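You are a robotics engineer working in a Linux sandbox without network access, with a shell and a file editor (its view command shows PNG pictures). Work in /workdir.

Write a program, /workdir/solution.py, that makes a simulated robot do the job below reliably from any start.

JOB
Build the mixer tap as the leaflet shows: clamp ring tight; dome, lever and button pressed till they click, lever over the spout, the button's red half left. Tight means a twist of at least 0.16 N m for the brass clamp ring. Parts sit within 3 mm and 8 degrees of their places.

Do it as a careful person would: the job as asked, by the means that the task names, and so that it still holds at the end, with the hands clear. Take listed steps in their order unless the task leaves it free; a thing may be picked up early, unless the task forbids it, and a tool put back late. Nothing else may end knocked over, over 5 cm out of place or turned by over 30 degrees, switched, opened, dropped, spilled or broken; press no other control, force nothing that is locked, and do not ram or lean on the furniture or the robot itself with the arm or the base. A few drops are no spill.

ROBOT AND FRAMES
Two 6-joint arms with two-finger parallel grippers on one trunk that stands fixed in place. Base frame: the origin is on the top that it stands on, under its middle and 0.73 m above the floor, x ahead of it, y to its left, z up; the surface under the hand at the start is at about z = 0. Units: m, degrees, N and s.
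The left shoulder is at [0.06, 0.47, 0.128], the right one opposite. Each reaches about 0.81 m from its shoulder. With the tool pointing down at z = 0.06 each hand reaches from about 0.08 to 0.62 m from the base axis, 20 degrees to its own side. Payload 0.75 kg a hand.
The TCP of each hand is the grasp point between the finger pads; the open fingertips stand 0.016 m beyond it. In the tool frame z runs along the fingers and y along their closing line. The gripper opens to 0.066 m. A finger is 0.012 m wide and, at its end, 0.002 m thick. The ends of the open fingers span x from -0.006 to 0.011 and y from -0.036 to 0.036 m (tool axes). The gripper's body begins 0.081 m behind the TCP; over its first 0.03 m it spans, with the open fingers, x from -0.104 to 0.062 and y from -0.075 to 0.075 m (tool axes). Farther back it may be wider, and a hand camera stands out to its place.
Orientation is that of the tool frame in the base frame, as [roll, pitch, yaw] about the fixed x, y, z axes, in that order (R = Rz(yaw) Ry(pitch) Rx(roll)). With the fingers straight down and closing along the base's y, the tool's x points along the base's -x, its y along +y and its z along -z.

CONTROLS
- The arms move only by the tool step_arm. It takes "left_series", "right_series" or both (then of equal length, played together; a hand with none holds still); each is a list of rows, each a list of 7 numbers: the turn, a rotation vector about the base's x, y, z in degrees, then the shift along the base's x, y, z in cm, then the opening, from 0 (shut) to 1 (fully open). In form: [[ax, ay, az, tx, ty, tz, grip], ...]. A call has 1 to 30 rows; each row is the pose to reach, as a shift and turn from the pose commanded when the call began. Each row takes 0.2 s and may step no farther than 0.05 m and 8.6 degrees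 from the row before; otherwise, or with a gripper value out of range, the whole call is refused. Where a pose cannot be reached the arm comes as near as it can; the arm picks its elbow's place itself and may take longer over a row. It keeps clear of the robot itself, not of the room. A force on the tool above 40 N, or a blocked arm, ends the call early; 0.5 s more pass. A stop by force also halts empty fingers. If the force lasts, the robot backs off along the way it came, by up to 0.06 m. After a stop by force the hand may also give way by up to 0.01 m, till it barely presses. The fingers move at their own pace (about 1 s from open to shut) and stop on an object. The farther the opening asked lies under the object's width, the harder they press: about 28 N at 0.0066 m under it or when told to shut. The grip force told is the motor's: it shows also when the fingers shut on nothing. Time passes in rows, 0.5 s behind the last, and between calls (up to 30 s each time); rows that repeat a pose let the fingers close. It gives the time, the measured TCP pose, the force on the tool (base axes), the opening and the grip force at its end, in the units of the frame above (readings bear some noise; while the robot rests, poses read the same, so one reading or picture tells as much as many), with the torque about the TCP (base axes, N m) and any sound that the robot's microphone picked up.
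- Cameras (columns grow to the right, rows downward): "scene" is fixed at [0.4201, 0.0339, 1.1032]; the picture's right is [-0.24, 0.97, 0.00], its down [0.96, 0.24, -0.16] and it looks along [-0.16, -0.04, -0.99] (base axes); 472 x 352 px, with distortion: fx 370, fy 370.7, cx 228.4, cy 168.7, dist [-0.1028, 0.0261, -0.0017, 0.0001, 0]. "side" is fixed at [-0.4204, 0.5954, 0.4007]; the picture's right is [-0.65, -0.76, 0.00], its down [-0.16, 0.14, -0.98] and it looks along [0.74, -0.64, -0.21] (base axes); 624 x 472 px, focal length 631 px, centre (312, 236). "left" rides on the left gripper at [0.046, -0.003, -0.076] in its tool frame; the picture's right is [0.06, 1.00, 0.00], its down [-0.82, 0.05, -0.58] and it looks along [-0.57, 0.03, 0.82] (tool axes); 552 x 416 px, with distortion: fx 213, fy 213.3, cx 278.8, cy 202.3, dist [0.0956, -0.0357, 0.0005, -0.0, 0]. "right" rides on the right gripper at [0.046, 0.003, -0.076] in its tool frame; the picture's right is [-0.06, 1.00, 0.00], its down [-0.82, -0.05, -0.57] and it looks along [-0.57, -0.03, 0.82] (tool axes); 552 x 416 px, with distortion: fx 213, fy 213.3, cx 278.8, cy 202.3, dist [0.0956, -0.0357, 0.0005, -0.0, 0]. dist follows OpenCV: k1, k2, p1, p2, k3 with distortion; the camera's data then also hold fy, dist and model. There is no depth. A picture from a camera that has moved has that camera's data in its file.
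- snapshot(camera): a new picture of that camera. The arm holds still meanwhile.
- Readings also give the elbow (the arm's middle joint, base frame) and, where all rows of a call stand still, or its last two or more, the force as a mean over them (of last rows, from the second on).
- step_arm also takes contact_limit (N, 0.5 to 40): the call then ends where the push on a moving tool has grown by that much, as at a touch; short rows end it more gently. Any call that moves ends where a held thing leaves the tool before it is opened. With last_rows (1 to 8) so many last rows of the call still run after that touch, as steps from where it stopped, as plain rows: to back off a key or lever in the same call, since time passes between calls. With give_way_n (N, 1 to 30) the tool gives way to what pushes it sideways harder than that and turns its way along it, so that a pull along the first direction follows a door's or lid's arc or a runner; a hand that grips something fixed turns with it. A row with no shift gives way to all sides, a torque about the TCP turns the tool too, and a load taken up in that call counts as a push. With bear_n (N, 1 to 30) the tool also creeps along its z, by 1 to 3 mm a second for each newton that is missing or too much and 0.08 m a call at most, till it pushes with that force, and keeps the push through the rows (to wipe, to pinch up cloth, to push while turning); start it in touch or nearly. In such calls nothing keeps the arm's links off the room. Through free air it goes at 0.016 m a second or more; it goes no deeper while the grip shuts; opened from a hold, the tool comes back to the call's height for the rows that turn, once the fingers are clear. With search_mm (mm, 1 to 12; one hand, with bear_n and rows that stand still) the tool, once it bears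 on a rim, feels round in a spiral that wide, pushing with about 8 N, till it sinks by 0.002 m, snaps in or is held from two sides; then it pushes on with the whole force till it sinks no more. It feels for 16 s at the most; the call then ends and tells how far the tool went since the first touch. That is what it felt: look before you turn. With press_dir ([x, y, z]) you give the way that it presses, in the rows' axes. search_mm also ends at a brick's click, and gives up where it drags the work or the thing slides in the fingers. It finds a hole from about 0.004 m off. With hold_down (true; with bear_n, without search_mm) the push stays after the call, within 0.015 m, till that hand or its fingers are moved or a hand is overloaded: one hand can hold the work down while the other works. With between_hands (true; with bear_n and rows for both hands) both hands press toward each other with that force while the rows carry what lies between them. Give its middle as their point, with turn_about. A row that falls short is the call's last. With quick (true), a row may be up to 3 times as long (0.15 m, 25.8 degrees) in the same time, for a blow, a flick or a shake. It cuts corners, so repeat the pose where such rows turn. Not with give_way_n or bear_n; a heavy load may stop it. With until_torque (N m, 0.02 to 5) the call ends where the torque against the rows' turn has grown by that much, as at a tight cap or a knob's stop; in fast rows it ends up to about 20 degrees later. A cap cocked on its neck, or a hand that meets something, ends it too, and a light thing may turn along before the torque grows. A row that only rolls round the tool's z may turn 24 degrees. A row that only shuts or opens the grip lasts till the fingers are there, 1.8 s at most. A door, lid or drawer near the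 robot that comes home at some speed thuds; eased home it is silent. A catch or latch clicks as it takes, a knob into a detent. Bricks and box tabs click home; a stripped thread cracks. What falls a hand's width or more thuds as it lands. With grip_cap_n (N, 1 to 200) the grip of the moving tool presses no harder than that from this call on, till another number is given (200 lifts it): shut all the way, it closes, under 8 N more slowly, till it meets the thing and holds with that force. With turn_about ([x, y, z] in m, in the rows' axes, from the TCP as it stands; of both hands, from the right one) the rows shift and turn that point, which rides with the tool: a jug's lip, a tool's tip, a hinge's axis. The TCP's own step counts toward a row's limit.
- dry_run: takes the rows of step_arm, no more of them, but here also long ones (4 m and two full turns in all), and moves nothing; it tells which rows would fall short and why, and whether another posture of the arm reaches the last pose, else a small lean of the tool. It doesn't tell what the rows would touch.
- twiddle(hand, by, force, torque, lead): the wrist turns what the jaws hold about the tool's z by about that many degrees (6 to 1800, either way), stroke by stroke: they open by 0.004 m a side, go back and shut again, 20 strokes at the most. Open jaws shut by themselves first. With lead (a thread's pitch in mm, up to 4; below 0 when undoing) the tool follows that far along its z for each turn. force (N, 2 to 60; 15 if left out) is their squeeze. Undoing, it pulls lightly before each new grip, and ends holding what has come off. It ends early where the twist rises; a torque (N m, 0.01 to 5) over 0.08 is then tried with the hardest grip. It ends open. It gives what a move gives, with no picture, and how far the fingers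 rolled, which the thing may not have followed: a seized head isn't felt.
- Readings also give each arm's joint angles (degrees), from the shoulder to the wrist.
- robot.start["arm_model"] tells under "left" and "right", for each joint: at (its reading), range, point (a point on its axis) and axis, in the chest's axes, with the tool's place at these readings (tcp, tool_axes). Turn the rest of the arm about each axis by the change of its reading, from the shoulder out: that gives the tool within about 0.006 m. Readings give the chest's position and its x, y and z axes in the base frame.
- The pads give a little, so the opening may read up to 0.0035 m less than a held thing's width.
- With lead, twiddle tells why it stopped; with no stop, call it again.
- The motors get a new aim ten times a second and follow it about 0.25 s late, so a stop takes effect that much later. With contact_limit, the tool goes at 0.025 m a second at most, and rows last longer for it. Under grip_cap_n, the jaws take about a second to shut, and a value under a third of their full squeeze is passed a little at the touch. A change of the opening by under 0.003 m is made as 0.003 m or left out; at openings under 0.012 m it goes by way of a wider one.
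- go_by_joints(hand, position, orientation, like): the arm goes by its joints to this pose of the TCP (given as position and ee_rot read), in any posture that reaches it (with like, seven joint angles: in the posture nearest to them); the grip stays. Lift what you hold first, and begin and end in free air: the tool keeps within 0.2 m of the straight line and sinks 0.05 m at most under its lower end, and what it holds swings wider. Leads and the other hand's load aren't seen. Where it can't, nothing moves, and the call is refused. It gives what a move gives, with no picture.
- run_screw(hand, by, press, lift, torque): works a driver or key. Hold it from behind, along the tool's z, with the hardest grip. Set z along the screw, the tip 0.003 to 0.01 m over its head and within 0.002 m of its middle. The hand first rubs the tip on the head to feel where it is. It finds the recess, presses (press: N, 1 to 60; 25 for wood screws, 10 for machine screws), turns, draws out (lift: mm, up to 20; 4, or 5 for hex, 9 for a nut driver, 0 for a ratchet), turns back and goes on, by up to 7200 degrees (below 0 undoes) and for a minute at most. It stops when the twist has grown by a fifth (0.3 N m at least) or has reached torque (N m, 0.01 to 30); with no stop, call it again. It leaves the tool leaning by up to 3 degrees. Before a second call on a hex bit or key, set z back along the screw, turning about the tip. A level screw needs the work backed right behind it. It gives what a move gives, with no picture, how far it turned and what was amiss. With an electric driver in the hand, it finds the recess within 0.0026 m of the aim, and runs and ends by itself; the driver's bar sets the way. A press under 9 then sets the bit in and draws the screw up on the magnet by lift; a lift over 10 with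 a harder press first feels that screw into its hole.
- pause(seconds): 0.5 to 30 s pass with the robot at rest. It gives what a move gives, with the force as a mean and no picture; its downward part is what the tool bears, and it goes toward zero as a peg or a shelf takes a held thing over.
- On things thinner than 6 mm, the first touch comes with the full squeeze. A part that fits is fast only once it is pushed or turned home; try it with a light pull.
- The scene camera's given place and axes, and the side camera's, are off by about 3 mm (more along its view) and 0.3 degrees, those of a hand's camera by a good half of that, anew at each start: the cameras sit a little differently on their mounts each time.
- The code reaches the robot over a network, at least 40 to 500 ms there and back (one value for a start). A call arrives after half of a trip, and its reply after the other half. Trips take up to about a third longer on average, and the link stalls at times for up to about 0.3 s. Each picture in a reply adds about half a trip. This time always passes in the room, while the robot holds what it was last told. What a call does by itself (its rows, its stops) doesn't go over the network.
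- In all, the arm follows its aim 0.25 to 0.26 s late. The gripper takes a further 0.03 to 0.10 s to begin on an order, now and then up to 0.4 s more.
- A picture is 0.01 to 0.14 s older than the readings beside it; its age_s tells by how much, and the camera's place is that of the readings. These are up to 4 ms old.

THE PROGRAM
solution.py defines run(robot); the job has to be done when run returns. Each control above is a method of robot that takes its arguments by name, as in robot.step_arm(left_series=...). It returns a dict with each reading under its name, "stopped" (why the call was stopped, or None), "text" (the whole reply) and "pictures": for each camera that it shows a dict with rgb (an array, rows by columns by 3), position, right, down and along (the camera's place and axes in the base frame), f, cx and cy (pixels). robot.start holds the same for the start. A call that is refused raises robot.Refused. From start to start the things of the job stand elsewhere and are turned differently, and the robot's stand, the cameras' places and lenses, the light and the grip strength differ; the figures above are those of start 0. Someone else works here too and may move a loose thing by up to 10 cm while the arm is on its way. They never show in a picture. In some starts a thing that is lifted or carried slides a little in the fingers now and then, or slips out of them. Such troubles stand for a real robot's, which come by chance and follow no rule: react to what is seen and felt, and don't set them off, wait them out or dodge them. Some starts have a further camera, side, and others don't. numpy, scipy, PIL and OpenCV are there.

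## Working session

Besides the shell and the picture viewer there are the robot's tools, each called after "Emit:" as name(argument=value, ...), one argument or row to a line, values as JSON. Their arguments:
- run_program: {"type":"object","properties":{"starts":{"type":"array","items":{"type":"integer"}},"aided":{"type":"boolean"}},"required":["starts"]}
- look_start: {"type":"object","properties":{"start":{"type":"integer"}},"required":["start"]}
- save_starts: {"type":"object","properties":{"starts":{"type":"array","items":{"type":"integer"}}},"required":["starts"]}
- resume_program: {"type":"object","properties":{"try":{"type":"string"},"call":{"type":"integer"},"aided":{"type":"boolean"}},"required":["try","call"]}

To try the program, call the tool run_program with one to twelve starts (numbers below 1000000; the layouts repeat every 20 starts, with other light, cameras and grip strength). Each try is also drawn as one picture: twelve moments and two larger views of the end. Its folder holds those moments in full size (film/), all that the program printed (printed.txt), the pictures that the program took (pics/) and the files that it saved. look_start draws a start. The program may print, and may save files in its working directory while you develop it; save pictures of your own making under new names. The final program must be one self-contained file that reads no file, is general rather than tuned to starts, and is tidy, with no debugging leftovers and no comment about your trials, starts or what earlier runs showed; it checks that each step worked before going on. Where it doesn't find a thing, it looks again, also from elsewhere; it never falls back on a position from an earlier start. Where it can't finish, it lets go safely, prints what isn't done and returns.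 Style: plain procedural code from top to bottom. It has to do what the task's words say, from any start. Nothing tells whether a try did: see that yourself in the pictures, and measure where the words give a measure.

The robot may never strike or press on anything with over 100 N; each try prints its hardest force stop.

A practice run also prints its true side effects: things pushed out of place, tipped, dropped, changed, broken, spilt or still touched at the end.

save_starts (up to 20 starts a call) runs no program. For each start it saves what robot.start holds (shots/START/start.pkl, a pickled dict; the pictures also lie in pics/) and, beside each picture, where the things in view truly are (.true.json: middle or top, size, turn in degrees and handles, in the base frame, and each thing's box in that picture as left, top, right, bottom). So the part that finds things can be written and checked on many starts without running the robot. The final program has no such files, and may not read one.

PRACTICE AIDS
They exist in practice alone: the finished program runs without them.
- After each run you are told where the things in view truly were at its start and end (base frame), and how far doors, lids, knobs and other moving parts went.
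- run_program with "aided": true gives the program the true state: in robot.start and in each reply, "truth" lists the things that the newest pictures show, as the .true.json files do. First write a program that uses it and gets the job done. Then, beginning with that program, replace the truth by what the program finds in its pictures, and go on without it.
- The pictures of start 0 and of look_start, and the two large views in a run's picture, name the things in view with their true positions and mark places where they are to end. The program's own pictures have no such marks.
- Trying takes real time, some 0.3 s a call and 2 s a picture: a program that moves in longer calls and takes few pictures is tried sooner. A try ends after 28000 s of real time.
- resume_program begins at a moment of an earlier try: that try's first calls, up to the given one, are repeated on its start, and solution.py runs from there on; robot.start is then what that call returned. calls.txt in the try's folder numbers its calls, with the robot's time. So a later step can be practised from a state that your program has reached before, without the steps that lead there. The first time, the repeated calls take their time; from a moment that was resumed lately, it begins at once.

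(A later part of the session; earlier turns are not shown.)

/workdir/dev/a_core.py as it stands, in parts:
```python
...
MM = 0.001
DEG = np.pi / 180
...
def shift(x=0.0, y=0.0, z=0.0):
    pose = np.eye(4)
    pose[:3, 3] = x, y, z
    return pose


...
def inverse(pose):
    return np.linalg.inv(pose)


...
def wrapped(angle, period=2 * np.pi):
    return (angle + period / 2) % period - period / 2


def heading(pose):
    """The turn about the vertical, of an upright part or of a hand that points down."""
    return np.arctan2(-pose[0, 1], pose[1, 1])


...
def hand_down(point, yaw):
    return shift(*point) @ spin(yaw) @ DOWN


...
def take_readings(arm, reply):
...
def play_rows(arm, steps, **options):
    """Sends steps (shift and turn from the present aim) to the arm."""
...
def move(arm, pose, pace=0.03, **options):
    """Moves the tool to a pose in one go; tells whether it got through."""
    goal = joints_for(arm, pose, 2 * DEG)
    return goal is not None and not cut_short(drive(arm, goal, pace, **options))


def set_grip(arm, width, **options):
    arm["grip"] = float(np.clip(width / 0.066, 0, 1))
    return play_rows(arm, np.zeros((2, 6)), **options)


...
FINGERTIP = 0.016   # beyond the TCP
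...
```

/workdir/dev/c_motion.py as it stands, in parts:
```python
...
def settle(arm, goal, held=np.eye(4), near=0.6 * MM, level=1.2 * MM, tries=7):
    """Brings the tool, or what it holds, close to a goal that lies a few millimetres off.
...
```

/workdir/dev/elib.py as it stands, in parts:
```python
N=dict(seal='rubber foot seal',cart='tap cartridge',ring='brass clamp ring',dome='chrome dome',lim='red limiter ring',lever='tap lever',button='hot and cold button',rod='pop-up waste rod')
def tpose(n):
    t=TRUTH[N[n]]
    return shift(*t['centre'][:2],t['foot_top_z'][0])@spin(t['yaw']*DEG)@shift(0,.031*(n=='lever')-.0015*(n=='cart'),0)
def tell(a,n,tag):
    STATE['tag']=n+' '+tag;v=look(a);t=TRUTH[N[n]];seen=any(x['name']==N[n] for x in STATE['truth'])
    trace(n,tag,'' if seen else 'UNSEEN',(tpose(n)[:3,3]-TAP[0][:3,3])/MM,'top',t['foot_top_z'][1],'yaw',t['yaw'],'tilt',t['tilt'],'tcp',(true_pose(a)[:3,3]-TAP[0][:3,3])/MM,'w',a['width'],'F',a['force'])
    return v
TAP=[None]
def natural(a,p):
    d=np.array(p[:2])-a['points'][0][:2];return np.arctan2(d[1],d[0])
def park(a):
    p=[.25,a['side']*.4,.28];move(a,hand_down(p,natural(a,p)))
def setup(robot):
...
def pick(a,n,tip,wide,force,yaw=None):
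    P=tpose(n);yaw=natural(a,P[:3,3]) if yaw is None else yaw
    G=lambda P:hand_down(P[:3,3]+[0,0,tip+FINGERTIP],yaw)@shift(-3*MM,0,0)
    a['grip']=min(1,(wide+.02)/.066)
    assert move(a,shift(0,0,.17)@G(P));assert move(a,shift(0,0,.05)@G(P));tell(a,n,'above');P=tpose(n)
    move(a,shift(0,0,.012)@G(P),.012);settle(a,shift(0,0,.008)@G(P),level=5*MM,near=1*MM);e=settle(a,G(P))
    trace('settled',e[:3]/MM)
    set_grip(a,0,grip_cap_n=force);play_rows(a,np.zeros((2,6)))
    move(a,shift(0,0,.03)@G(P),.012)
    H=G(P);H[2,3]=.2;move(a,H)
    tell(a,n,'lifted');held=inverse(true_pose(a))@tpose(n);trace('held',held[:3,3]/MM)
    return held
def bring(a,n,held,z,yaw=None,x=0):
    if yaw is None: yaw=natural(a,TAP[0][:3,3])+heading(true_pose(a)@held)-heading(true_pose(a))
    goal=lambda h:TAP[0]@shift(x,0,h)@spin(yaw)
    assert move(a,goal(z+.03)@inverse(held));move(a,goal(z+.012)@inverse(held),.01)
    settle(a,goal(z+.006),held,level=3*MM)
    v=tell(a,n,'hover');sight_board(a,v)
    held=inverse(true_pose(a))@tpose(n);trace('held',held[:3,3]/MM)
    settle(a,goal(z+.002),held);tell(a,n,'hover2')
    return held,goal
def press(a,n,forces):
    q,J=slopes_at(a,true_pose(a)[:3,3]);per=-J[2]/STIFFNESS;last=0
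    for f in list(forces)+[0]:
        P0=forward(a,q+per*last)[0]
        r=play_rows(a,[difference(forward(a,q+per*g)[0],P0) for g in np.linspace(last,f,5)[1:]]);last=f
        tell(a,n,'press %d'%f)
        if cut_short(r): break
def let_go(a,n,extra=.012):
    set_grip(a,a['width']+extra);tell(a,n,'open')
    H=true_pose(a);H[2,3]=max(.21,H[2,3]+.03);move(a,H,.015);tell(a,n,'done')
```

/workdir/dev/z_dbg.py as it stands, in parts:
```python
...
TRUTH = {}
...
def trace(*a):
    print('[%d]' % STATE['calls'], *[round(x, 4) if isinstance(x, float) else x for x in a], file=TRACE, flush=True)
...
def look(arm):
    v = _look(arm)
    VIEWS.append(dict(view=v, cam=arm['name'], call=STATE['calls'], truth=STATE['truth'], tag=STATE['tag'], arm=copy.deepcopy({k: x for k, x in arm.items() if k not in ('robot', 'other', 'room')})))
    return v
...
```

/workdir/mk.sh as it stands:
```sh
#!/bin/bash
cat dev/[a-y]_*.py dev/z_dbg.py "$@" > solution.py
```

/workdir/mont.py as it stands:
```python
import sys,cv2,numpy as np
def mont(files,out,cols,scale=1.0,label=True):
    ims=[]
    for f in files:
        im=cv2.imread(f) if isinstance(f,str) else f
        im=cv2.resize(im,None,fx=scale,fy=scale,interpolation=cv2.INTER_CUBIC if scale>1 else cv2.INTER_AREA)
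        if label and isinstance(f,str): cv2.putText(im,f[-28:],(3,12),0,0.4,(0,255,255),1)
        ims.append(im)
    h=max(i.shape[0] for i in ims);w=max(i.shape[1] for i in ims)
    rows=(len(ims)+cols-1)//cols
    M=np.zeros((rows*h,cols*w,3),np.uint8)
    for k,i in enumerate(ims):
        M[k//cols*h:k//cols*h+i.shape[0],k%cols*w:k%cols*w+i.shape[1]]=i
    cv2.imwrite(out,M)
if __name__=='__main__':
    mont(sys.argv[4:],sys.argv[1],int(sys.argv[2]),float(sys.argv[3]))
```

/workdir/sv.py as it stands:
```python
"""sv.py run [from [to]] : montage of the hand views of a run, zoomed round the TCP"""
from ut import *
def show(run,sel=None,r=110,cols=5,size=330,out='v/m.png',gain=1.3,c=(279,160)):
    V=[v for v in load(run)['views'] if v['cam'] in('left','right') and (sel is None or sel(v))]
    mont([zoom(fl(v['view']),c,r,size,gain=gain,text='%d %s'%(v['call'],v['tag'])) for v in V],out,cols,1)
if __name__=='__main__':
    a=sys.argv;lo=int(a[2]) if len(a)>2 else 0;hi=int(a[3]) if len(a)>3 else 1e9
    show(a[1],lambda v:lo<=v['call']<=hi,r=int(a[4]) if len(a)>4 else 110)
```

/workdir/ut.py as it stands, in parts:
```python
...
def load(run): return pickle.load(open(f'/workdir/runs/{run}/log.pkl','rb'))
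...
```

```bash
cd /workdir; grep -v -e above -e lifted -e settled -e 'hover ' runs/010_start32/trace.txt | tr -s ' ' | cut -c1-200
```

```text
[38] held [ 3.6 1.4 18.5]
[48] held [ 4.1 0.1 20. ]
[51] seal hover2 [ 1. 0. 114.] top 0.124 yaw -40.0 tilt 2 tcp [ 1.6 -3.7 134. ] w 0.0298 F [ 0.3 -3.6 0.2]
[55] seal in [ -0. -1. 110.] top 0.119 yaw -40.0 tilt 2 tcp [ 1.7 -4.6 129.6] w 0.0298 F [ 0.1 0.9 -0.1]
[57] seal open [ -0. -1. 108.] top 0.118 yaw -40.0 tilt 3 tcp [ 0.9 -4.2 129.4] w 0.0419 F [-0.8 1.8 -0.9]
[59] seal done [ -0. -1. 108.] top 0.118 yaw -40.0 tilt 3 tcp [ 0.3 -3.7 209.6] w 0.0419 F [-1.8 5.2 -2.2]
[73] held [ 3.4 0.9 61.2]
[76] held [ 1.8 0.2 62.8]
[84] cart hover2 [ -0.5 -1. 113. ] top 0.176 yaw -90.0 tilt 1 tcp [ 2.6 -1.9 175.7] w 0.008 F [ 0.8 -1.8 7.1]
[86] cart in 0.106 [ -0.5 -0. 109. ] top 0.172 yaw -90.0 tilt 1 tcp [ 1.7 0.1 172.1] w 0.008 F [ 1.5 -4. 10.4]
[88] cart in 0.100 [ -0.5 -0. 106. ] top 0.169 yaw -90.0 tilt 1 tcp [ 1.8 -0.6 169. ] w 0.008 F [-0.5 4.4 14.3]
[90] cart in 0.090 [-0.5 -1. 94. ] top 0.157 yaw -90.0 tilt 1 tcp [ 2.5 -1.3 157.4] w 0.008 F [-0.7 1.4 16.2]
[92] cart in 0.082 [ 0.5 -1. 90. ] top 0.153 yaw -90.0 tilt 1 tcp [ 2.9 -1. 152.6] w 0.008 F [-0.4 1.9 25.4]
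[94] cart press 5 [ 0.5 -0. 90. ] top 0.152 yaw -90.0 tilt 0 tcp [ 3.1 -0.9 151.7] w 0.008 F [-2.7 6.8 24.2]
[96] cart press 12 [ 0.5 -0. 90. ] top 0.152 yaw -90.0 tilt 0 tcp [ 3.2 -0.5 151.2] w 0.008 F [-1.5 7.7 28.7]
[97] >> step_arm stopped in row 3 (left hand): the force on the tool passed its limit at 41 N (the readings are from after the stop); the commanded pose is now the measured one
[98] cart press 20 [ 0.5 -0. 90. ] top 0.152 yaw -90.0 tilt 0 tcp [ 3.1 -0.5 151.2] w 0.008 F [ 0. -1.2 0. ]
[100] cart open [ 0.5 -0. 90. ] top 0.152 yaw -90.0 tilt 0 tcp [ 3. -0.1 151.2] w 0.0198 F [-0.6 2.3 -0.5]
[102] cart done [ 0.5 0. 90. ] top 0.152 yaw -91.0 tilt 0 tcp [ 3.5 -0.6 217.8] w 0.0198 F [-1.9 4.1 -1.3]
[112] held [ 2.3 1.6 18.3]
[118] held [ 2.9 0.7 18.5]
[126] ring hover2 [ -0. -2. 151.] top 0.171 yaw 162.0 tilt 0 tcp [ 0.2 -4.4 168.8] w 0.0474 F [ 0.2 -2. 0.5]
[128] ring in 0.125 [ -0. 1. 122.] top 0.142 yaw 162.0 tilt 0 tcp [ 0.8 -2.4 140.4] w 0.0474 F [ 2.5 -5.4 -1.1]
[135] ring s [ -1. 0. 118.] top 0.139 yaw 162.0 tilt 0 tcp [ 0.1 -3.1 137.1] w 0.0474 F [-1.4 3. -0.5]
[138] ring s [ -0. 0. 111.] top 0.131 yaw 160.0 tilt 0 tcp [ 1.2 -3.7 129.6] w 0.047 F [ 0.3 0.3 -0.3]
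[139] >> twiddle fingers rolled: 510.0 | strokes: 6 | stopped: the twist at the wrist rose to the torque asked for
[140] ring tw [ -0. 0. 109.] top 0.129 yaw 5.0 tilt 0 tcp [ 1.1 -0.5 114. ] w 0.0659 F [-0.2 0.2 -0.7]
[142] ring open [ -0. 0. 109.] top 0.129 yaw 5.0 tilt 0 tcp [ 1.1 -0.5 114. ] w 0.0659 F [ 0.5 -0.4 0.4]
[144] ring done [ -0. 0. 109.] top 0.129 yaw 5.0 tilt 0 tcp [ 0.6 -0. 209.7] w 0.0659 F [-2.2 4. -2.4]
[157] held [ 2.3 2.4 20.7]
[162] held [ 5.9 0.1 21.1]
[164] dome hover2 [ -0. 0. 152.] top 0.189 yaw 57.0 tilt 1 tcp [ 1.8 5.5 174.3] w 0.0538 F [-0.3 -1.9 0.3]
[166] dome in 0.135 [ -0. 0. 135.] top 0.171 yaw 57.0 tilt 1 tcp [ 1.5 5.7 156.5] w 0.0538 F [-0.6 1.3 1.2]
[175] dome in 0.120 [ -0. 0. 119.] top 0.155 yaw 57.0 tilt 1 tcp [ 1.9 5.9 140.5] w 0.0538 F [2.1 5.3 1.2]
[177] dome in 0.110 [ -0. 0. 110.] top 0.146 yaw 57.0 tilt 1 tcp [ 1.7 6.2 132.5] w 0.0538 F [2.5 5.9 0. ]
[179] dome in 0.102 [ -0. 0. 104.] top 0.141 yaw 57.0 tilt 1 tcp [ 1.9 6.2 126.2] w 0.0538 F [0.2 1. 0.8]
[181] dome press 5 [ -0. -1. 101.] top 0.137 yaw 57.0 tilt 1 tcp [ 1.5 5.3 122.5] w 0.0538 F [-0.1 -1.8 4.3]
[183] dome press 10 [ -0. 0. 101.] top 0.136 yaw 57.0 tilt 0 tcp [ 1.5 5.5 122.4] w 0.0538 F [ 0.5 1.6 10.3]
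[185] dome press 15 [ -0. 0. 101.] top 0.136 yaw 57.0 tilt 0 tcp [ 1.6 5.5 122.2] w 0.0538 F [-0.3 0.2 16.4]
[187] dome press 20 [ -0. 0. 101.] top 0.136 yaw 57.0 tilt 1 tcp [ 1.5 5.5 119.1] w 0.0538 F [ 1.1 1.3 18.1]
[189] dome press 25 [ -0. 0. 101.] top 0.136 yaw 57.0 tilt 0 tcp [ 1.5 5.5 116.6] w 0.0538 F [ 1.2 3. 22.8]
[191] dome press 0 [ -0. 0. 103.] top 0.138 yaw 57.0 tilt 0 tcp [ 1.1 5.3 118.6] w 0.0538 F [-0.9 -0.4 -2.7]
[193] dome open [ -0. 0. 101.] top 0.136 yaw 57.0 tilt 0 tcp [ 1. 4.9 118.8] w 0.0659 F [-0.7 -0.9 -0.5]
[195] dome done [ -0. 0. 101.] top 0.136 yaw 57.0 tilt 0 tcp [ 1.1 5.2 220.4] w 0.0659 F [-2.1 -5.4 -1.9]
[208] held [ 2.9 -1.4 16.1]
[215] held [ 1.1 -0.5 17.5]
[219] lim hover2 [ -0. 1. 155.] top 0.164 yaw -111.0 tilt 1 tcp [ -0.1 1.6 171.6] w 0.0224 F [-1.4 -0.6 0.2]
[221] lim in 0.147 [ -0. 0. 141.] top 0.151 yaw -111.0 tilt 1 tcp [ 0.1 0.6 157.8] w 0.0224 F [1.5 5.8 1.6]
[223] lim in 0.140 [ 1. 0. 138.] top 0.148 yaw -111.0 tilt 1 tcp [ 0.7 1. 155.2] w 0.0224 F [1.7 5.1 0.4]
[225] lim in 0.134 [ -0. 1. 136.] top 0.146 yaw -111.0 tilt 2 tcp [ 0.5 1.5 153.4] w 0.0224 F [2.5 3.8 1.9]
[227] lim press 5 [ -0. 0. 136.] top 0.146 yaw -111.0 tilt 2 tcp [ 0.2 0.7 153.2] w 0.0224 F [0.4 1.8 2.4]
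[229] lim press 0 [ -0. 0. 136.] top 0.146 yaw -111.0 tilt 2 tcp [ -0. 0.5 153.2] w 0.0224 F [ 0.6 0.3 -0.4]
[231] lim open [ -0. 0. 134.] top 0.143 yaw -112.0 tilt 0 tcp [ -2.6 1.4 153.4] w 0.0346 F [-0.8 0.2 1.5]
[233] lim done [ -0. 0. 134.] top 0.143 yaw -112.0 tilt 0 tcp [ -2.4 2.6 212.1] w 0.0346 F [-1.2 -4.6 -1.8]
[237] >> step_arm right hand out of reach, approached as far as the arm can: row 2 (row 2: the arm would meet the robot's body; short by 0.006 m and 0.0 degrees)
[238] >> step_arm right hand out of reach, approached as far as the arm can: row 1 (row 1: the arm would meet the robot's body; short by 0.007 m and 1.0 degrees)
[239] >> step_arm right hand out of reach, approached as far as the arm can: row 1 (row 1: the arm would meet the robot's body; short by 0.008 m and 1.0 degrees)
[240] >> step_arm right hand out of reach, approached as far as the arm can: row 1 (row 1: the arm would meet the robot's body; short by 0.007 m and 1.0 degrees)
[241] >> step_arm right hand out of reach, approached as far as the arm can: row 1 (row 1: the arm would meet the robot's body; short by 0.007 m and 1.0 degrees)
[242] >> step_arm right hand out of reach, approached as far as the arm can: row 1 (row 1: the arm would meet the robot's body; short by 0.007 m and 1.0 degrees)
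[243] >> step_arm right hand out of reach, approached as far as the arm can: row 1 (row 1: the arm would meet the robot's body; short by 0.008 m and 1.0 degrees)
[244] >> step_arm right hand out of reach, approached as far as the arm can: row 1 (row 1: the arm would meet the robot's body; short by 0.007 m and 1.0 degrees)
[245] >> step_arm right hand out of reach, approached as far as the arm can: row 1 (row 1: the arm would meet the robot's body; short by 0.008 m and 1.0 degrees)
[246] >> step_arm right hand out of reach, approached as far as the arm can: row 1 (row 1: the arm would meet the robot's body; short by 0.008 m and 1.0 degrees)
[247] >> step_arm right hand out of reach, approached as far as the arm can: row 1 (row 1: the arm would meet the robot's body; short by 0.007 m and 1.0 degrees)
[248] >> step_arm right hand out of reach, approached as far as the arm can: row 1 (row 1: the arm would meet the robot's body; short by 0.007 m and 1.0 degrees)
[249] >> step_arm right hand out of reach, approached as far as the arm can: row 1 (row 1: the arm would meet the robot's body; short by 0.008 m and 1.0 degrees)
[250] >> step_arm right hand out of reach, approached as far as the arm can: row 1 (row 1: the arm would meet the robot's body; short by 0.007 m and 1.0 degrees)
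[251] >> step_arm right hand out of reach, approached as far as the arm can: row 1 (row 1: the arm would meet the robot's body; short by 0.008 m and 1.0 degrees)
[256] held [ 3.7 -2.7 199.7]
```

```bash
cd /workdir && cat > dev/e8.py <<'EOF'
def sink(a,n,held,goal,zs):
    for z in zs:
        move(a,goal(z)@inverse(held),.003);tell(a,n,'in %.3f'%z)
def main(robot):
    L,R=setup(robot)
    a,n=L,'seal';held=pick(a,n,.003,.034,5);held,goal=bring(a,n,held,.112)
    settle(a,goal(.109),held,tries=3);tell(a,n,'in');let_go(a,n)
    n='cart';y=heading(tpose(n));nat=natural(a,tpose(n)[:3,3]);held=pick(a,n,.046,.012,30,nat+wrapped(y-nat,np.pi/2));held,goal=bring(a,n,held,.112,-90*DEG)
    sink(a,n,held,goal,[.106,.1,.09,.086])
    let_go(a,n)
    n='ring';held=pick(a,n,.003,.048,40);held,goal=bring(a,n,held,.15)
    sink(a,n,held,goal,[.125]);settle(a,goal(.118),held);tell(a,n,'s');settle(a,goal(.111),held,tries=2);tell(a,n,'s')
    for k in range(5):
        r=robot.twiddle(hand=a['name'],by=540,force=15,torque=.25);take_readings(a,r);tell(a,n,'tw')
        if r['fingers rolled']<400: break
    a['lag']=np.zeros(6)
    for force in (10,20,200):
        set_grip(a,0,grip_cap_n=force)
        for k in range(6):
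            r=play_rows(a,[[0,0,0,0,0,-1.2*DEG]]*3);trace('twist',force,r['left_grip_force'],r['left_torque'][2],heading(a['read'])/DEG)
        set_grip(a,.066);tell(a,n,'tw')
    let_go(a,n);park(a)
    a,n=R,'dome';held=pick(a,n,.006,.054,60);held,goal=bring(a,n,held,.15)
    sink(a,n,held,goal,[.135]);settle(a,goal(.128),held);sink(a,n,held,goal,[.11,.102]);press(a,n,[5,10,15,20,25]);let_go(a,n);park(a)
    a,n=L,'lim';held=pick(a,n,.003,.024,20);held,goal=bring(a,n,held,.152)
    sink(a,n,held,goal,[.147,.14]);let_go(a,n);park(a)
    a,n=R,'lever';y=heading(tpose(n))+np.pi/2;nat=natural(a,tpose(n)[:3,3]);held=pick(a,n,.003,.044,60,nat+wrapped(y-nat,np.pi));held,goal=bring(a,n,held,.152,-90*DEG)
    for z in(.15,.147,.144):
        settle(a,goal(z),held,tries=2);tell(a,n,'s')
    press(a,n,[5,10,15,20,25]);let_go(a,n)
    n='button';held=pick(a,n,.006,.018,30);held,goal=bring(a,n,held,.174,-90*DEG)
    for z in(.173,.171,.169):
        settle(a,goal(z),held,tries=2);tell(a,n,'s')
    press(a,n,[5,10,15,20]);let_go(a,n)
    n='rod';held=pick(a,n,.076,.014,30,0);held,goal=bring(a,n,held,.06,-90*DEG,.05)
    settle(a,goal(.057),held,tries=2);tell(a,n,'s')
    sink(a,n,held,goal,[.05,.04,.03,.022]);let_go(a,n);park(a)
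EOF
python3 - <<'EOF'
s=open('/workdir/dev/elib.py').read()
s=s.replace("H=G(P);H[2,3]=.2;move(a,H)","H=G(P);H[2,3]=.225;move(a,H)")
s=s.replace("    assert move(a,goal(z+.03)@inverse(held));","    if x: move(a,shift(.03,0,0)@goal(z+.07)@inverse(held))\n    assert move(a,goal(z+.03)@inverse(held));")
open('/workdir/dev/elib.py','w').write(s)
EOF
./mk.sh dev/elib.py dev/e8.py
cat > tr.sh <<'EOF'
#!/bin/bash
# tr.sh run from [to]
awk -v a=${2:-0} -v b=${3:-99999} '{n=substr($1,2)+0; if(n>=a&&n<=b)print}' runs/$1/trace.txt | tr -s ' ' | sed 's/\[ /[/g; s/ \]/]/g; s/-0\. /0 /g; s/\. / /g' | cut -c1-220
EOF
chmod +x tr.sh
```

```text
(no output)
```

Emit:
run_program(
  starts=[2,22],
  aided=true,
)

```text
start 2: the program ran to its end; ended at 555 s after 408 calls; force stops 0; side effects: none; picture: runs/011_start2/film.png
truly, at the start (base frame, m): rubber foot seal middle [0.091, 0.124, 0.004], turned 138.0 degrees; tap cartridge middle [0.286, 0.096, 0.031], turned -111.0 degrees; red limiter ring middle [0.223, 0.219, 0.005], turned 48.0 degrees; pop-up waste rod middle [0.265, -0.2, 0.049], turned -90.0 degrees; brass clamp ring middle [0.273, 0.329, 0.01], turned -174.0 degrees; chrome dome middle [0.084, -0.167, 0.018], turned 89.0 degrees; tap lever middle [0.228, -0.351, 0.015], turned -117.0 degrees; hot and cold button middle [0.252, -0.274, 0.007], turned 72.0 degrees; mixer tap leaflet middle [0.463, 0.075, 0.133], turned -99.0 degrees
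truly, at the end (base frame, m): rubber foot seal middle [0.184, 0.0, 0.086], turned 147.0 degrees; tap cartridge middle [0.186, 0.0, 0.121], turned -92.0 degrees; red limiter ring middle [0.185, 0.001, 0.139], turned 30.0 degrees; pop-up waste rod middle [0.235, 0.0, 0.063], turned -90.0 degrees; brass clamp ring middle [0.185, 0.0, 0.119], turned 97.0 degrees; chrome dome middle [0.185, 0.0, 0.119], turned 75.0 degrees; tap lever middle [0.154, 0.0, 0.151], turned -89.0 degrees; hot and cold button middle [0.185, 0.001, 0.169], turned -90.0 degrees; mixer tap leaflet middle [0.463, 0.075, 0.133], turned -99.0 degrees

start 22: the program ran to its end; ended at 578 s after 412 calls; force stops 0; side effects: none; picture: runs/011_start22/film.png
truly, at the start (base frame, m): rubber foot seal middle [0.091, 0.124, 0.004], turned 138.0 degrees; tap cartridge middle [0.286, 0.096, 0.031], turned -111.0 degrees; red limiter ring middle [0.223, 0.219, 0.005], turned 48.0 degrees; pop-up waste rod middle [0.265, -0.2, 0.049], turned -90.0 degrees; brass clamp ring middle [0.273, 0.329, 0.01], turned -174.0 degrees; chrome dome middle [0.084, -0.167, 0.018], turned 89.0 degrees; tap lever middle [0.228, -0.351, 0.015], turned -117.0 degrees; hot and cold button middle [0.252, -0.274, 0.007], turned 72.0 degrees; mixer tap leaflet middle [0.463, 0.075, 0.133], turned -99.0 degrees
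truly, at the end (base frame, m): rubber foot seal middle [0.186, 0.0, 0.114], turned 147.0 degrees; tap cartridge middle [0.283, 0.097, 0.031], turned -109.0 degrees; red limiter ring middle [0.186, 0.0, 0.123], turned 29.0 degrees; pop-up waste rod middle [0.235, 0.0, 0.063], turned -89.0 degrees; brass clamp ring middle [0.185, 0.0, 0.116], turned 132.0 degrees; chrome dome middle [0.185, 0.0, 0.118], turned 78.0 degrees; tap lever middle [0.154, -0.001, 0.15], turned -89.0 degrees; hot and cold button middle [0.184, 0.0, 0.168], turned -89.0 degrees; mixer tap leaflet middle [0.463, 0.075, 0.133], turned -99.0 degrees
```

```bash
cd /workdir && ./tr.sh 011_start2 115 | grep -v -e above -e lifted -e settled -e 'hover ' -e 'lim ' -e 'dome in' -e done| cut -c1-130; echo;  ./tr.sh 011_start22 | grep -e '>>' -e twist -e 'ring tw' -e 'cart lifted' -e 'cart above' -e 'seal done' -e 'dome press'| cut -c1-160
```

```text
[115] held [3.4 -1.4 17.2]
[123] held [0.8 0.7 18.7]
[131] ring hover2 [0 0 152.] top 0.173 yaw 145.0 tilt 1 tcp [0.3 -1.3 170.6] w 0.0468 F [0.7 -1.6 -2.2]
[133] ring in 0.125 [1 0 118.] top 0.14 yaw 146.0 tilt 1 tcp [0.5 -1 141.7] w 0.0467 F [2.1 -5.5 0.]
[136] ring s [0 0 112.] top 0.134 yaw 146.0 tilt 2 tcp [-0.1 -1.3 135.6] w 0.0467 F [-0.5 2.6 0.1]
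[139] ring s [0 0 111.] top 0.131 yaw 146.0 tilt 0 tcp [-0.1 -1.2 133.4] w 0.0467 F [-1 6.9 9.8]
[140] >> twiddle fingers rolled: 390.0 | strokes: 5
[141] ring tw [0 0 109.] top 0.129 yaw 122.0 tilt 0 tcp [-0.2 -0.1 122.6] w 0.0659 F [0.8 -1.5 -0.2]
[143] twist 10 8.4 0.03 135.9828
[144] twist 10 8.9 0.02 134.8912
[145] twist 10 8.4 0.04 133.6996
[146] twist 10 8.7 0.06 131.8804
[147] twist 10 8.8 0.04 130.9889
[148] twist 10 9.1 0.06 129.7954
[150] ring tw [0 0 109.] top 0.129 yaw 115.0 tilt 0 tcp [-0.6 0.6 123.] w 0.066 F [-0.1 0 -1.]
[152] twist 20 17.4 0.05 128.5889
[153] twist 20 17.5 0.02 127.5975
[154] twist 20 17.4 0.06 126.4041
[155] twist 20 17.4 0.02 125.2975
[156] twist 20 17.7 0.08 123.606
[157] twist 20 17.6 0.04 122.806
[159] ring tw [0 0 109.] top 0.129 yaw 108.0 tilt 0 tcp [-0.5 0.6 123.1] w 0.0658 F [0.3 -2.5 -0.2]
[161] twist 200 30.0 0.05 121.606
[162] twist 200 29.8 0.05 120.3146
[163] twist 200 30.5 0.04 119.2146
[164] twist 200 30.4 0.04 117.9231
[165] twist 200 29.8 0.06 116.8303
[166] twist 200 29.9 0.07 115.1216
[168] ring tw [0 0 109.] top 0.129 yaw 101.0 tilt 0 tcp [0 1 123.4] w 0.066 F [-0.7 2.1 -1.3]
[170] ring open [0 0 109.] top 0.129 yaw 101.0 tilt 0 tcp [0 1 123.4] w 0.066 F [-0.6 0.9 -0.7]
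[187] held [4.5 -2 21.2]
[197] held [3.5 -2.2 22.7]
[205] dome hover2 [-2 0 151.] top 0.188 yaw 79.0 tilt 2 tcp [-1.7 3.5 174.7] w 0.0534 F [-0.4 -3.9 -1.5]
[220] dome press 5 [-1 0 101.] top 0.137 yaw 79.0 tilt 1 tcp [0.2 3.3 124.3] w 0.0533 F [1.6 2.5 8.9]
[222] dome press 10 [0 0 101.] top 0.137 yaw 79.0 tilt 1 tcp [0.4 3.2 124.2] w 0.0533 F [2 2 13.7]
[224] dome press 15 [0 0 101.] top 0.137 yaw 79.0 tilt 1 tcp [0.5 3.2 124.1] w 0.0533 F [2.5 3.6 16.5]
[226] dome press 20 [0 0 101.] top 0.137 yaw 79.0 tilt 1 tcp [0.5 3.1 124.1] w 0.0533 F [3.2 2.1 19.5]
[228] dome press 25 [0 -1 101.] top 0.137 yaw 75.0 tilt 1 tcp [0.6 1.6 119.2] w 0.053 F [3.4 4.4 20.]
[230] dome press 0 [0 -1 102.] top 0.138 yaw 76.0 tilt 1 tcp [-0.1 2 120.6] w 0.053 F [0.4 -0.4 -2.1]
[232] dome open [0 0 101.] top 0.136 yaw 75.0 tilt 0 tcp [-1.4 2.4 120.5] w 0.065 F [0.7 2 0.2]
[246] held [4 -1.8 17.2]
[256] held [3 0.4 19.5]
[281] held [1.5 1.8 18.7]
[286] held [3.4 0.4 20.2]
[289] lever hover2 [-1 0 152.] top 0.187 yaw -90.0 tilt 3 tcp [3.1 -0.3 173.3] w 0.0424 F [-0.1 1.2 0.1]
[292] lever s [0 1 147.] top 0.182 yaw -90.0 tilt 3 tcp [3.5 -0.1 168.7] w 0.0424 F [-0.6 -2.6 -2.3]
[295] lever s [0 1 144.] top 0.18 yaw -90.0 tilt 3 tcp [3.9 0.4 166.2] w 0.0424 F [0.4 0.9 -0.5]
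[298] lever s [0 1 143.] top 0.179 yaw -90.0 tilt 3 tcp [3.9 0.6 165.1] w 0.0424 F [-0.6 0.4 -0.3]
[300] lever press 5 [-2 0 137.] top 0.172 yaw -90.0 tilt 3 tcp [2.3 -0.1 158.] w 0.0424 F [-0.3 -2.6 -0.6]
[302] lever press 10 [-2 0 133.] top 0.169 yaw -90.0 tilt 3 tcp [2.4 -0.7 154.9] w 0.0424 F [0.1 -0.3 3.3]
[304] lever press 15 [-2 0 134.] top 0.168 yaw -90.0 tilt 2 tcp [2.4 -0.4 154.5] w 0.0424 F [0.4 1.9 11.5]
[306] lever press 20 [-2 0 135.] top 0.168 yaw -90.0 tilt 2 tcp [2.5 0 153.8] w 0.0424 F [0.2 1 16.]
[308] lever press 25 [-1 0 135.] top 0.167 yaw -90.0 tilt 1 tcp [2.7 0 153.6] w 0.0424 F [0.9 1.1 19.1]
[310] lever press 0 [-1 0 135.] top 0.168 yaw -90.0 tilt 2 tcp [2.7 -0.3 154.3] w 0.0424 F [-0.3 -1.3 -2.5]
[312] lever open [-1 0 135.] top 0.167 yaw -90.0 tilt 1 tcp [3.4 0.2 155.9] w 0.0544 F [-0.4 -1 -1.2]
[328] held [2.4 -2 22.2]
[333] held [5.8 0.9 22.3]
[340] button hover2 [0 0 177.] top 0.193 yaw -90.0 tilt 4 tcp [-2.7 -3.6 199.6] w 0.0166 F [0 0.9 1.2]
[343] button s [0 0 172.] top 0.188 yaw -90.0 tilt 5 tcp [-2.8 -4 195.3] w 0.0166 F [-0.8 -1.1 -0.1]
[345] button s [0 -1 171.] top 0.188 yaw -90.0 tilt 5 tcp [-2.9 -4.2 194.6] w 0.0166 F [0.7 -0.2 0.4]
[348] button s [0 1 167.] top 0.183 yaw -90.0 tilt 5 tcp [-2.1 -2.3 189.7] w 0.0166 F [-0.1 1.1 1.4]
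[350] button press 5 [0 1 161.] top 0.178 yaw -90.0 tilt 6 tcp [-2 -2.1 184.4] w 0.0166 F [-0.7 -3.7 0.]
[352] button press 10 [0 2 161.] top 0.177 yaw -90.0 tilt 6 tcp [-1.8 -1.8 183.9] w 0.0166 F [-0.1 -0.8 7.4]
[354] button press 15 [0 2 160.] top 0.177 yaw -90.0 tilt 6 tcp [-1.9 -1.8 183.3] w 0.0166 F [0.7 1.2 15.5]
[356] button press 20 [0 1 160.] top 0.177 yaw -90.0 tilt 6 tcp [-1.8 -2 183.3] w 0.0166 F [-1 -1.2 16.2]
[358] button press 0 [0 1 161.] top 0.178 yaw -90.0 tilt 6 tcp [-1.9 -1.9 184.2] w 0.0166 F [-1.5 -2.4 -1.2]
[360] button open [0 1 162.] top 0.176 yaw -90.0 tilt 0 tcp [-2 -2.2 184.3] w 0.0286 F [-1.3 -1.4 -0.9]
[379] held [2 0.4 93.6]
[386] held [3.8 0.2 94.2]
[392] rod hover2 [49 0 62.] top 0.152 yaw -90.0 tilt 0 tcp [53.5 0.8 156.3] w 0.0126 F [0.1 -3.5 -1.2]
[395] rod s [50 1 54.] top 0.144 yaw -90.0 tilt 1 tcp [54.3 1.8 148.6] w 0.0126 F [-0.4 0 0.8]
[397] rod in 0.050 [50 0 41.] top 0.132 yaw -90.0 tilt 1 tcp [54.1 0.7 136.] w 0.0126 F [1.4 5.8 0.]
[399] rod in 0.040 [50 0 38.] top 0.128 yaw -90.0 tilt 0 tcp [54 -0.1 132.3] w 0.0126 F [2.2 4.8 -0.7]
[401] rod in 0.030 [50 -1 29.] top 0.12 yaw -90.0 tilt 0 tcp [53.8 -0.8 123.9] w 0.0126 F [2.7 6.2 0.1]
[403] rod in 0.022 [50 0 25.] top 0.115 yaw -90.0 tilt 1 tcp [53.9 -0.3 119.3] w 0.0126 F [0.2 1.1 0.1]
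[405] rod open [50 0 18.] top 0.108 yaw -90.0 tilt 0 tcp [54.2 0.2 119.2] w 0.0246 F [1.2 1.6 0.7]

[60] seal done [1 0 110.] top 0.118 yaw 147.0 tilt 0 tcp [0.7 -1.5 208.7] w 0.0437 F [-1 4.3 -1.7]
[63] cart above [99.6 96.5 0.] top 0.062 yaw -111.0 tilt 0 tcp [99.4 97.3 115.1] w 0.0318 F [-0.5 -0.1 1.4]
[69] >> step_arm stopped in row 1 (left hand): the held thing left the tool; the commanded pose is now the measured one
[70] cart lifted [96.6 97.5 0.] top 0.062 yaw -109.0 tilt 0 tcp [101.3 95.2 95.] w 0.0 F [0.3 0.2 -1.5]
[138] >> twiddle fingers rolled: 540.0 | strokes: 5
[139] ring tw [0 0 109.] top 0.129 yaw -30.0 tilt 0 tcp [0.2 -3.8 131.6] w 0.0661 F [-0.6 1.6 0.6]
[140] >> twiddle fingers rolled: 540.0 | strokes: 5
[141] ring tw [0 0 107.] top 0.127 yaw 153.0 tilt 0 tcp [-1.1 1 119.] w 0.0661 F [-0.6 -0.4 -1.]
[142] >> twiddle fingers rolled: 8.0 | strokes: 2 | stopped: the twist at the wrist rose to the torque asked for
[143] ring tw [0 0 106.] top 0.126 yaw 132.0 tilt 0 tcp [-0.8 0.6 119.2] w 0.0661 F [0.1 -1.9 1.3]
[145] twist 10 8.8 0.2 -94.5397
[146] twist 10 9.2 0.13 -95.8227
[147] twist 10 8.9 0.18 -96.3278
[148] twist 10 9.9 0.19 -97.7278
[149] twist 10 10.0 0.25 -98.2278
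[150] twist 10 10.2 0.15 -100.3227
[152] ring tw [0 0 106.] top 0.126 yaw 132.0 tilt 0 tcp [0.5 1.4 119.5] w 0.0658 F [1.4 -0.9 0.9]
[154] twist 20 19.5 0.11 -101.7227
[155] twist 20 19.5 0.17 -102.5227
[156] twist 20 18.0 0.14 -103.9166
[157] twist 20 18.0 0.09 -105.6113
[158] twist 20 17.9 0.14 -106.2105
[159] twist 20 18.0 0.19 -107.1932
[161] ring tw [0 0 106.] top 0.126 yaw 132.0 tilt 0 tcp [1.2 2.5 119.6] w 0.0661 F [0.6 -0.5 0.5]
[163] twist 200 32.8 0.31 -107.3988
[164] twist 200 33.1 0.31 -109.0061
[165] twist 200 32.8 0.36 -109.8105
[166] twist 200 32.8 0.32 -110.8932
[167] twist 200 32.9 0.38 -111.6996
[168] twist 200 32.9 0.43 -112.9061
[170] ring tw [0 0 106.] top 0.126 yaw 132.0 tilt 0 tcp [0.7 1.4 119.4] w 0.0658 F [-0.2 1 0.3]
[216] dome press 5 [0 0 101.] top 0.136 yaw 79.0 tilt 0 tcp [0.2 3.4 123.5] w 0.0532 F [1.1 4.1 3.7]
[218] dome press 10 [0 0 101.] top 0.136 yaw 79.0 tilt 0 tcp [0.1 3.2 123.4] w 0.0532 F [2 3.5 6.7]
[220] dome press 15 [0 -1 101.] top 0.136 yaw 79.0 tilt 0 tcp [0.3 2.9 123.3] w 0.0532 F [2.4 4.6 9.5]
[222] dome press 20 [0 -1 101.] top 0.136 yaw 79.0 tilt 1 tcp [0.3 2.8 123.] w 0.0532 F [1.9 5.9 13.1]
[223] >> step_arm heard: snap
[224] dome press 25 [0 0 100.] top 0.135 yaw 78.0 tilt 0 tcp [0.4 3.2 121.9] w 0.0532 F [2.9 8.2 16.9]
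[226] dome press 0 [0 0 100.] top 0.135 yaw 78.0 tilt 0 tcp [0.2 3.2 121.9] w 0.0532 F [1.8 3.3 -9.5]
```

```bash
cd /workdir && python3 -c "
from ut import *
L=load('011_start22')['log']
for l in L[63:70]: print(l[0],l[1],{k:v for k,v in l[3].items() if k in('time_s','left_width','left_grip_force','left_position','left_contact_force')})
print(np.array(L[68][2]['left_series']))
print({k:v for k,v in L[222][3].items() if k not in('text','truth') and not k.startswith('left')})
"; ./tr.sh 011_start22 260| grep -v -e above -e settled -e 'hover ' -e 'lim ' -e 'dome in' -e done -e rod| cut -c1-130; ./tr.sh 011_start2 0 115 | grep -e held -e seal | cut -c1-130; python3 - <<'EOF'
from sv import *
show('011_start2',lambda v:v['call'] in(197,232,234,246,256,281,286,302,312,314,328,333,350,360,362,379,386,407),r=100,cols=6,size=270)
EOF
```

```text
64 step_arm {'time_s': 87.2, 'left_position': [0.2885, 0.1004, 0.075], 'left_contact_force': [0.1, -0.9, 0.5], 'left_width': 0.0318, 'left_grip_force': 0.0}
65 step_arm {'time_s': 88.3, 'left_position': [0.2882, 0.1009, 0.0621], 'left_contact_force': [-0.4, -0.3, 0.8], 'left_width': 0.0318, 'left_grip_force': 0.0}
66 step_arm {'time_s': 89.8, 'left_position': [0.2889, 0.1014, 0.0611], 'left_contact_force': [-1.1, 1.1, 7.0], 'left_width': 0.008, 'left_grip_force': 33.3}
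67 step_arm {'time_s': 90.9, 'left_position': [0.2889, 0.1014, 0.0611], 'left_contact_force': [0.3, 0.0, 6.0], 'left_width': 0.008, 'left_grip_force': 33.0}
68 step_arm {'time_s': 92.4, 'left_position': [0.2872, 0.1009, 0.0889], 'left_contact_force': [-0.1, -0.4, -1.2], 'left_width': 0.0084, 'left_grip_force': 0.0}
69 step_arm {'time_s': 93.2, 'left_position': [0.2871, 0.1005, 0.0961], 'left_contact_force': [0.3, 0.2, -1.5], 'left_width': 0.0, 'left_grip_force': 25.7}
70 snapshot {}
[[ 0.01 -0.06 -0.16 -0.07  0.08  2.72  0.  ]
 [ 0.03 -0.12 -0.3  -0.14  0.15  5.44  0.  ]
 [ 0.06 -0.19 -0.43 -0.21  0.23  8.17  0.  ]
 [ 0.08 -0.27 -0.55 -0.28  0.31 10.89  0.  ]
 [ 0.11 -0.35 -0.66 -0.34  0.38 13.61  0.  ]]
{'stopped': None, 'time_s': 375.7, 'right_position': [0.1842, 0.0075, 0.1185], 'right_ee_rot': [-179.6, 0.1, -103.0], 'right_contact_force': [2.9, 8.2, 16.9], 'right_torque': [0.05, -0.21, 0.11], 'right_width': 0.0532, 'right_grip_force': 32.8, 'right_joint angles': [75.6, 28.7, 0.0, 69.8, -0.4, 81.4, -1.4], 'right_elbow': [0.1089, -0.2801, 0.363], "right joints allow a turn about the tool's z of": [170.0, -170.0], 'chest position': [0.0, 0.0001, 0.128], 'chest axes': [[1.0, 0.0, 0.0001], [0.0, 1.0, 0.0], [-0.0001, 0.0, 1.0]], 'heard': 'snap'}
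[278] lever lifted [72.9 -362.6 208.] top 0.239 yaw -116.0 tilt 2 tcp [72.9 -365.3 226.3] w 0.0423 F [0 -0.1 -1.5]
[278] held [1.2 2.4 18.3]
[286] held [3.7 0.6 17.8]
[294] lever hover2 [-1 0 152.] top 0.183 yaw -90.0 tilt 1 tcp [2.9 -0.5 169.7] w 0.0423 F [0.6 2.7 -1.3]
[297] lever s [0 0 152.] top 0.183 yaw -90.0 tilt 1 tcp [4.1 -0.7 169.7] w 0.0423 F [-0.8 -3.2 -1.7]
[300] lever s [1 0 149.] top 0.18 yaw -90.0 tilt 0 tcp [4.9 -0.8 166.5] w 0.0423 F [-0.3 -1.6 -0.7]
[303] lever s [0 1 146.] top 0.176 yaw -90.0 tilt 0 tcp [4.2 0.6 163.2] w 0.0423 F [-0.2 0.1 -0.4]
[305] lever press 5 [-1 1 138.] top 0.17 yaw -90.0 tilt 1 tcp [2.7 0.1 156.1] w 0.0423 F [0 1.2 0.2]
[307] lever press 10 [-1 1 135.] top 0.167 yaw -90.0 tilt 1 tcp [2.8 0.1 152.8] w 0.0423 F [-1 1.6 10.5]
[309] lever press 15 [-1 1 135.] top 0.167 yaw -90.0 tilt 1 tcp [2.9 0.2 152.8] w 0.0423 F [-0.9 0.2 13.]
[311] lever press 20 [-1 1 135.] top 0.166 yaw -90.0 tilt 1 tcp [2.8 0.1 152.4] w 0.0423 F [0.3 1.5 16.8]
[313] lever press 25 [-2 1 135.] top 0.165 yaw -90.0 tilt 0 tcp [2.6 0.2 152.1] w 0.0423 F [0.4 1.6 18.6]
[315] lever press 0 [-1 0 136.] top 0.167 yaw -90.0 tilt 0 tcp [2.5 0 153.7] w 0.0423 F [-0.7 0.4 -0.8]
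[317] lever open [-1 0 135.] top 0.165 yaw -90.0 tilt 0 tcp [2.8 0.5 153.5] w 0.0546 F [0.7 2.3 0.7]
[331] button lifted [71 -274 203.] top 0.217 yaw 72.0 tilt 1 tcp [70.8 -271.7 224.4] w 0.0164 F [1.4 0.5 -0.7]
[331] held [1.6 -1.8 21.4]
[341] held [4.7 1.4 22.2]
[346] button hover2 [0 1 177.] top 0.193 yaw -90.0 tilt 5 tcp [-3.2 -2.5 199.5] w 0.0164 F [-0.7 -2.9 -0.6]
[348] button s [0 2 171.] top 0.187 yaw -90.0 tilt 5 tcp [-3 -1.8 194.9] w 0.0164 F [-0.8 -1.9 -0.4]
[351] button s [0 0 170.] top 0.186 yaw -90.0 tilt 5 tcp [-3.5 -3 193.1] w 0.0164 F [-0.3 0.1 -1.1]
[354] button s [0 2 170.] top 0.186 yaw -90.0 tilt 5 tcp [-2.9 -1.3 192.7] w 0.0164 F [-0.7 -1.9 -0.8]
[356] button press 5 [0 0 164.] top 0.181 yaw -90.0 tilt 6 tcp [-3.3 -2.9 187.] w 0.0164 F [-0.1 -1 0.4]
[358] button press 10 [-1 0 160.] top 0.176 yaw -90.0 tilt 6 tcp [-3.4 -3.5 182.4] w 0.0164 F [-0.4 -4.1 3.4]
[360] button press 15 [-1 0 159.] top 0.176 yaw -90.0 tilt 6 tcp [-3.4 -3.3 182.3] w 0.0164 F [-1.7 -4 8.8]
[362] button press 20 [-1 0 159.] top 0.175 yaw -90.0 tilt 6 tcp [-3.4 -3.2 181.8] w 0.0164 F [-0.6 -2.1 15.1]
[364] button press 0 [0 0 161.] top 0.177 yaw -90.0 tilt 5 tcp [-3.4 -2.7 183.1] w 0.0164 F [-0.1 -2.6 -2.1]
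[366] button open [-1 0 161.] top 0.175 yaw -89.0 tilt 0 tcp [-3.3 -2.3 183.2] w 0.0283 F [0.7 1.1 0.2]
[381] held [1.6 1.3 90.3]
[388] held [3.6 1.3 91.5]
[30] seal above [-94 124 0.] top 0.008 yaw 138.0 tilt 0 tcp [-94.8 120.6 70.5] w 0.054 F [0.4 -0.6 1.5]
[42] seal lifted [-94 120 207.] top 0.216 yaw 138.0 tilt 1 tcp [-92.5 117.8 226.2] w 0.0305 F [-0.7 -0.5 -1.3]
[42] held [2.5 -1.3 19.2]
[51] seal hover [2 2 117.] top 0.126 yaw 148.0 tilt 1 tcp [2.3 -2.1 137.] w 0.0305 F [1.2 -5.7 0.8]
[51] held [4.1 0.4 20.1]
[55] seal hover2 [0 0 114.] top 0.122 yaw 147.0 tilt 1 tcp [0.7 -3.8 134.3] w 0.0305 F [-0.4 1.2 -0.2]
[58] seal in [0 -1 110.] top 0.118 yaw 147.0 tilt 0 tcp [0.7 -4.7 129.1] w 0.0305 F [-0.6 2.8 3.6]
[60] seal open [0 -1 110.] top 0.118 yaw 147.0 tilt 0 tcp [0.5 -4.6 128.] w 0.0425 F [0.3 -0.2 1.1]
[62] seal done [0 -1 110.] top 0.118 yaw 147.0 tilt 0 tcp [0.5 -3.9 208.4] w 0.0425 F [-2.1 4.9 -2.]
[78] held [6.2 0.3 64.6]
[82] held [4.8 -0.4 66.8]
[115] held [3.4 -1.4 17.2]
```

View /workdir/v/m.png

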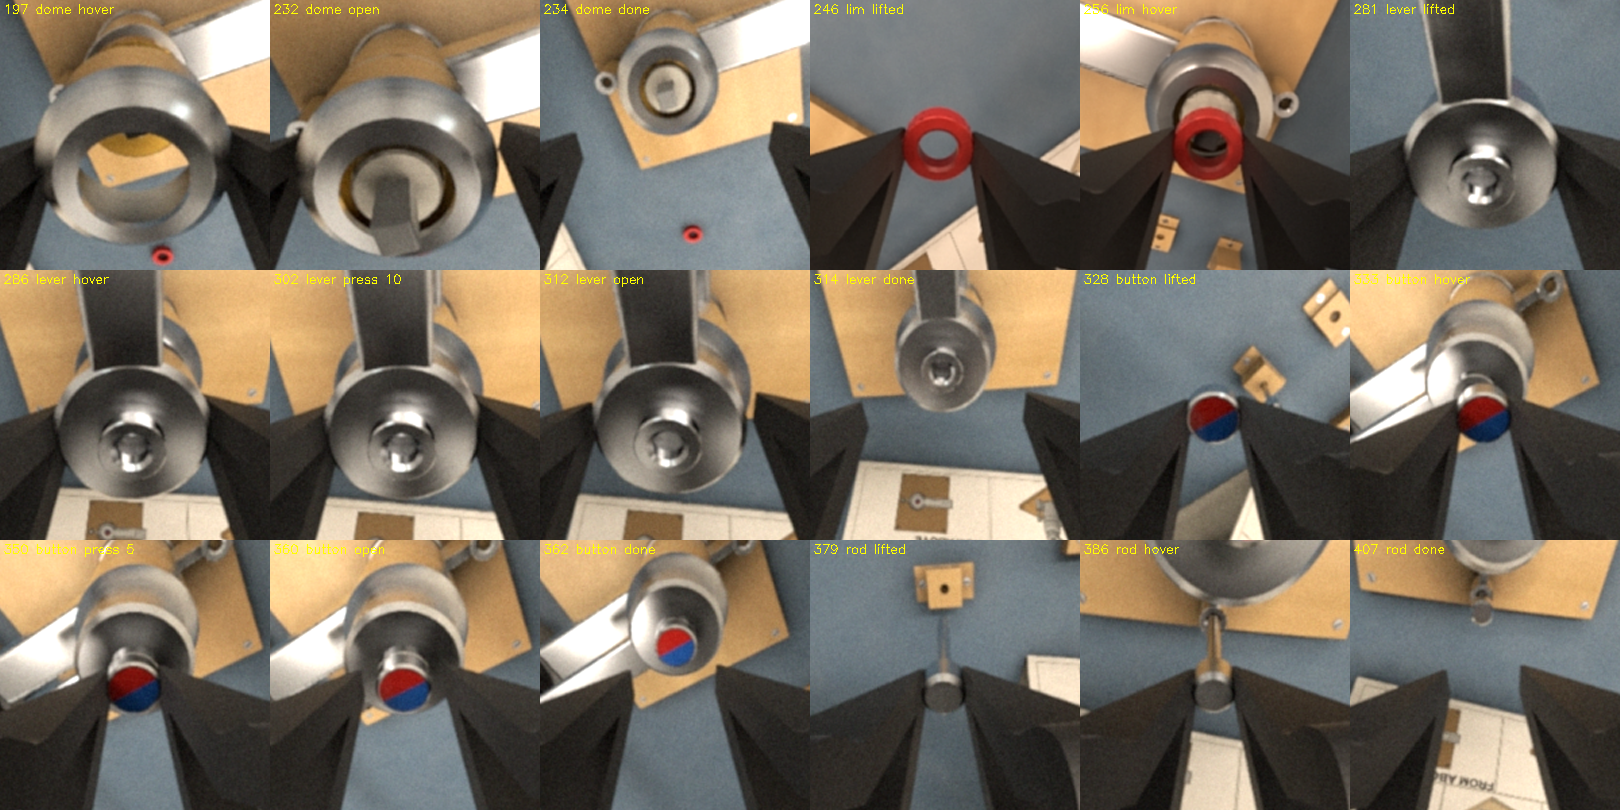

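```bash
cd /workdir && cat >> dev/elib.py <<'EOF'
def revive(robot,run,call):
    V=pickle.load(open('/workdir/runs/%s/log.pkl'%run,'rb'))['views'];out=[]
    for name in('left','right'):
        a=[v for v in V if v['cam']==name and v['call']<=call][-1]['arm'];a['robot']=robot;out.append(a)
    r=robot.pause(seconds=.5)
    for a in out: take_readings(a,r)
    TAP[0]=out[0]['tap'];return out
def tips(a,n,z,w,forces,yaw=None):
    G=TAP[0]@hand_down([0,0,z+FINGERTIP],natural(a,TAP[0][:3,3]) if yaw is None else yaw)@shift(-3.5*MM,0,0)
    set_grip(a,w,grip_cap_n=200);move(a,shift(0,0,.03)@G);move(a,shift(0,0,.012)@G,.01);settle(a,shift(0,0,.003)@G);settle(a,G,tries=2)
    press(a,n,forces);move(a,shift(0,0,.04)@G);tell(a,n,'pressed')
EOF
cat > dev/e9.py <<'EOF'
def main(robot):
    L,R=revive(robot,'011_start2',314);a=R
    tips(a,'lever',.157,.024,[10,15,20,25,30,35,40],90*DEG)
    robot.snapshot(camera='scene');park(a);look(a);TRUTH.setdefault(N['button'],dict(centre=[.252,-.274],foot_top_z=[0],yaw=72))
    n='button';held=pick(a,n,.006,.018,30);held,goal=bring(a,n,held,.166,-90*DEG)
    settle(a,goal(.162),held,tries=2);tell(a,n,'s');let_go(a,n)
    tips(a,n,.176,.002,[10,15,20,25,30,35,40])
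EOF
./mk.sh dev/elib.py dev/e9.py
```

```text
(no output)
```

Emit:
resume_program(
  try="011_start2",
  call=314,
  aided=true,
)

```text
start 2: the program ran to its end; ended at 537 s after 75 calls; force stops 2, the hardest at 42 N; side effects: none; picture: runs/012_start2/film.png
truly, at the start (base frame, m): rubber foot seal middle [0.091, 0.124, 0.004], turned 138.0 degrees; tap cartridge middle [0.286, 0.096, 0.031], turned -111.0 degrees; red limiter ring middle [0.223, 0.219, 0.005], turned 48.0 degrees; pop-up waste rod middle [0.265, -0.2, 0.049], turned -90.0 degrees; brass clamp ring middle [0.273, 0.329, 0.01], turned -174.0 degrees; chrome dome middle [0.084, -0.167, 0.018], turned 89.0 degrees; tap lever middle [0.228, -0.351, 0.015], turned -117.0 degrees; hot and cold button middle [0.252, -0.274, 0.007], turned 72.0 degrees; mixer tap leaflet middle [0.463, 0.075, 0.133], turned -99.0 degrees
truly, at the end (base frame, m): rubber foot seal middle [0.184, 0.0, 0.086], turned 147.0 degrees; tap cartridge middle [0.186, 0.0, 0.121], turned -92.0 degrees; red limiter ring middle [0.185, 0.001, 0.138], turned 30.0 degrees; pop-up waste rod middle [0.265, -0.2, 0.049], turned -90.0 degrees; brass clamp ring middle [0.185, 0.0, 0.119], turned 97.0 degrees; chrome dome middle [0.185, 0.0, 0.119], turned 75.0 degrees; tap lever middle [0.154, -0.001, 0.151], turned -89.0 degrees; hot and cold button middle [0.185, 0.0, 0.168], turned -88.0 degrees; mixer tap leaflet middle [0.463, 0.075, 0.133], turned -99.0 degrees
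```

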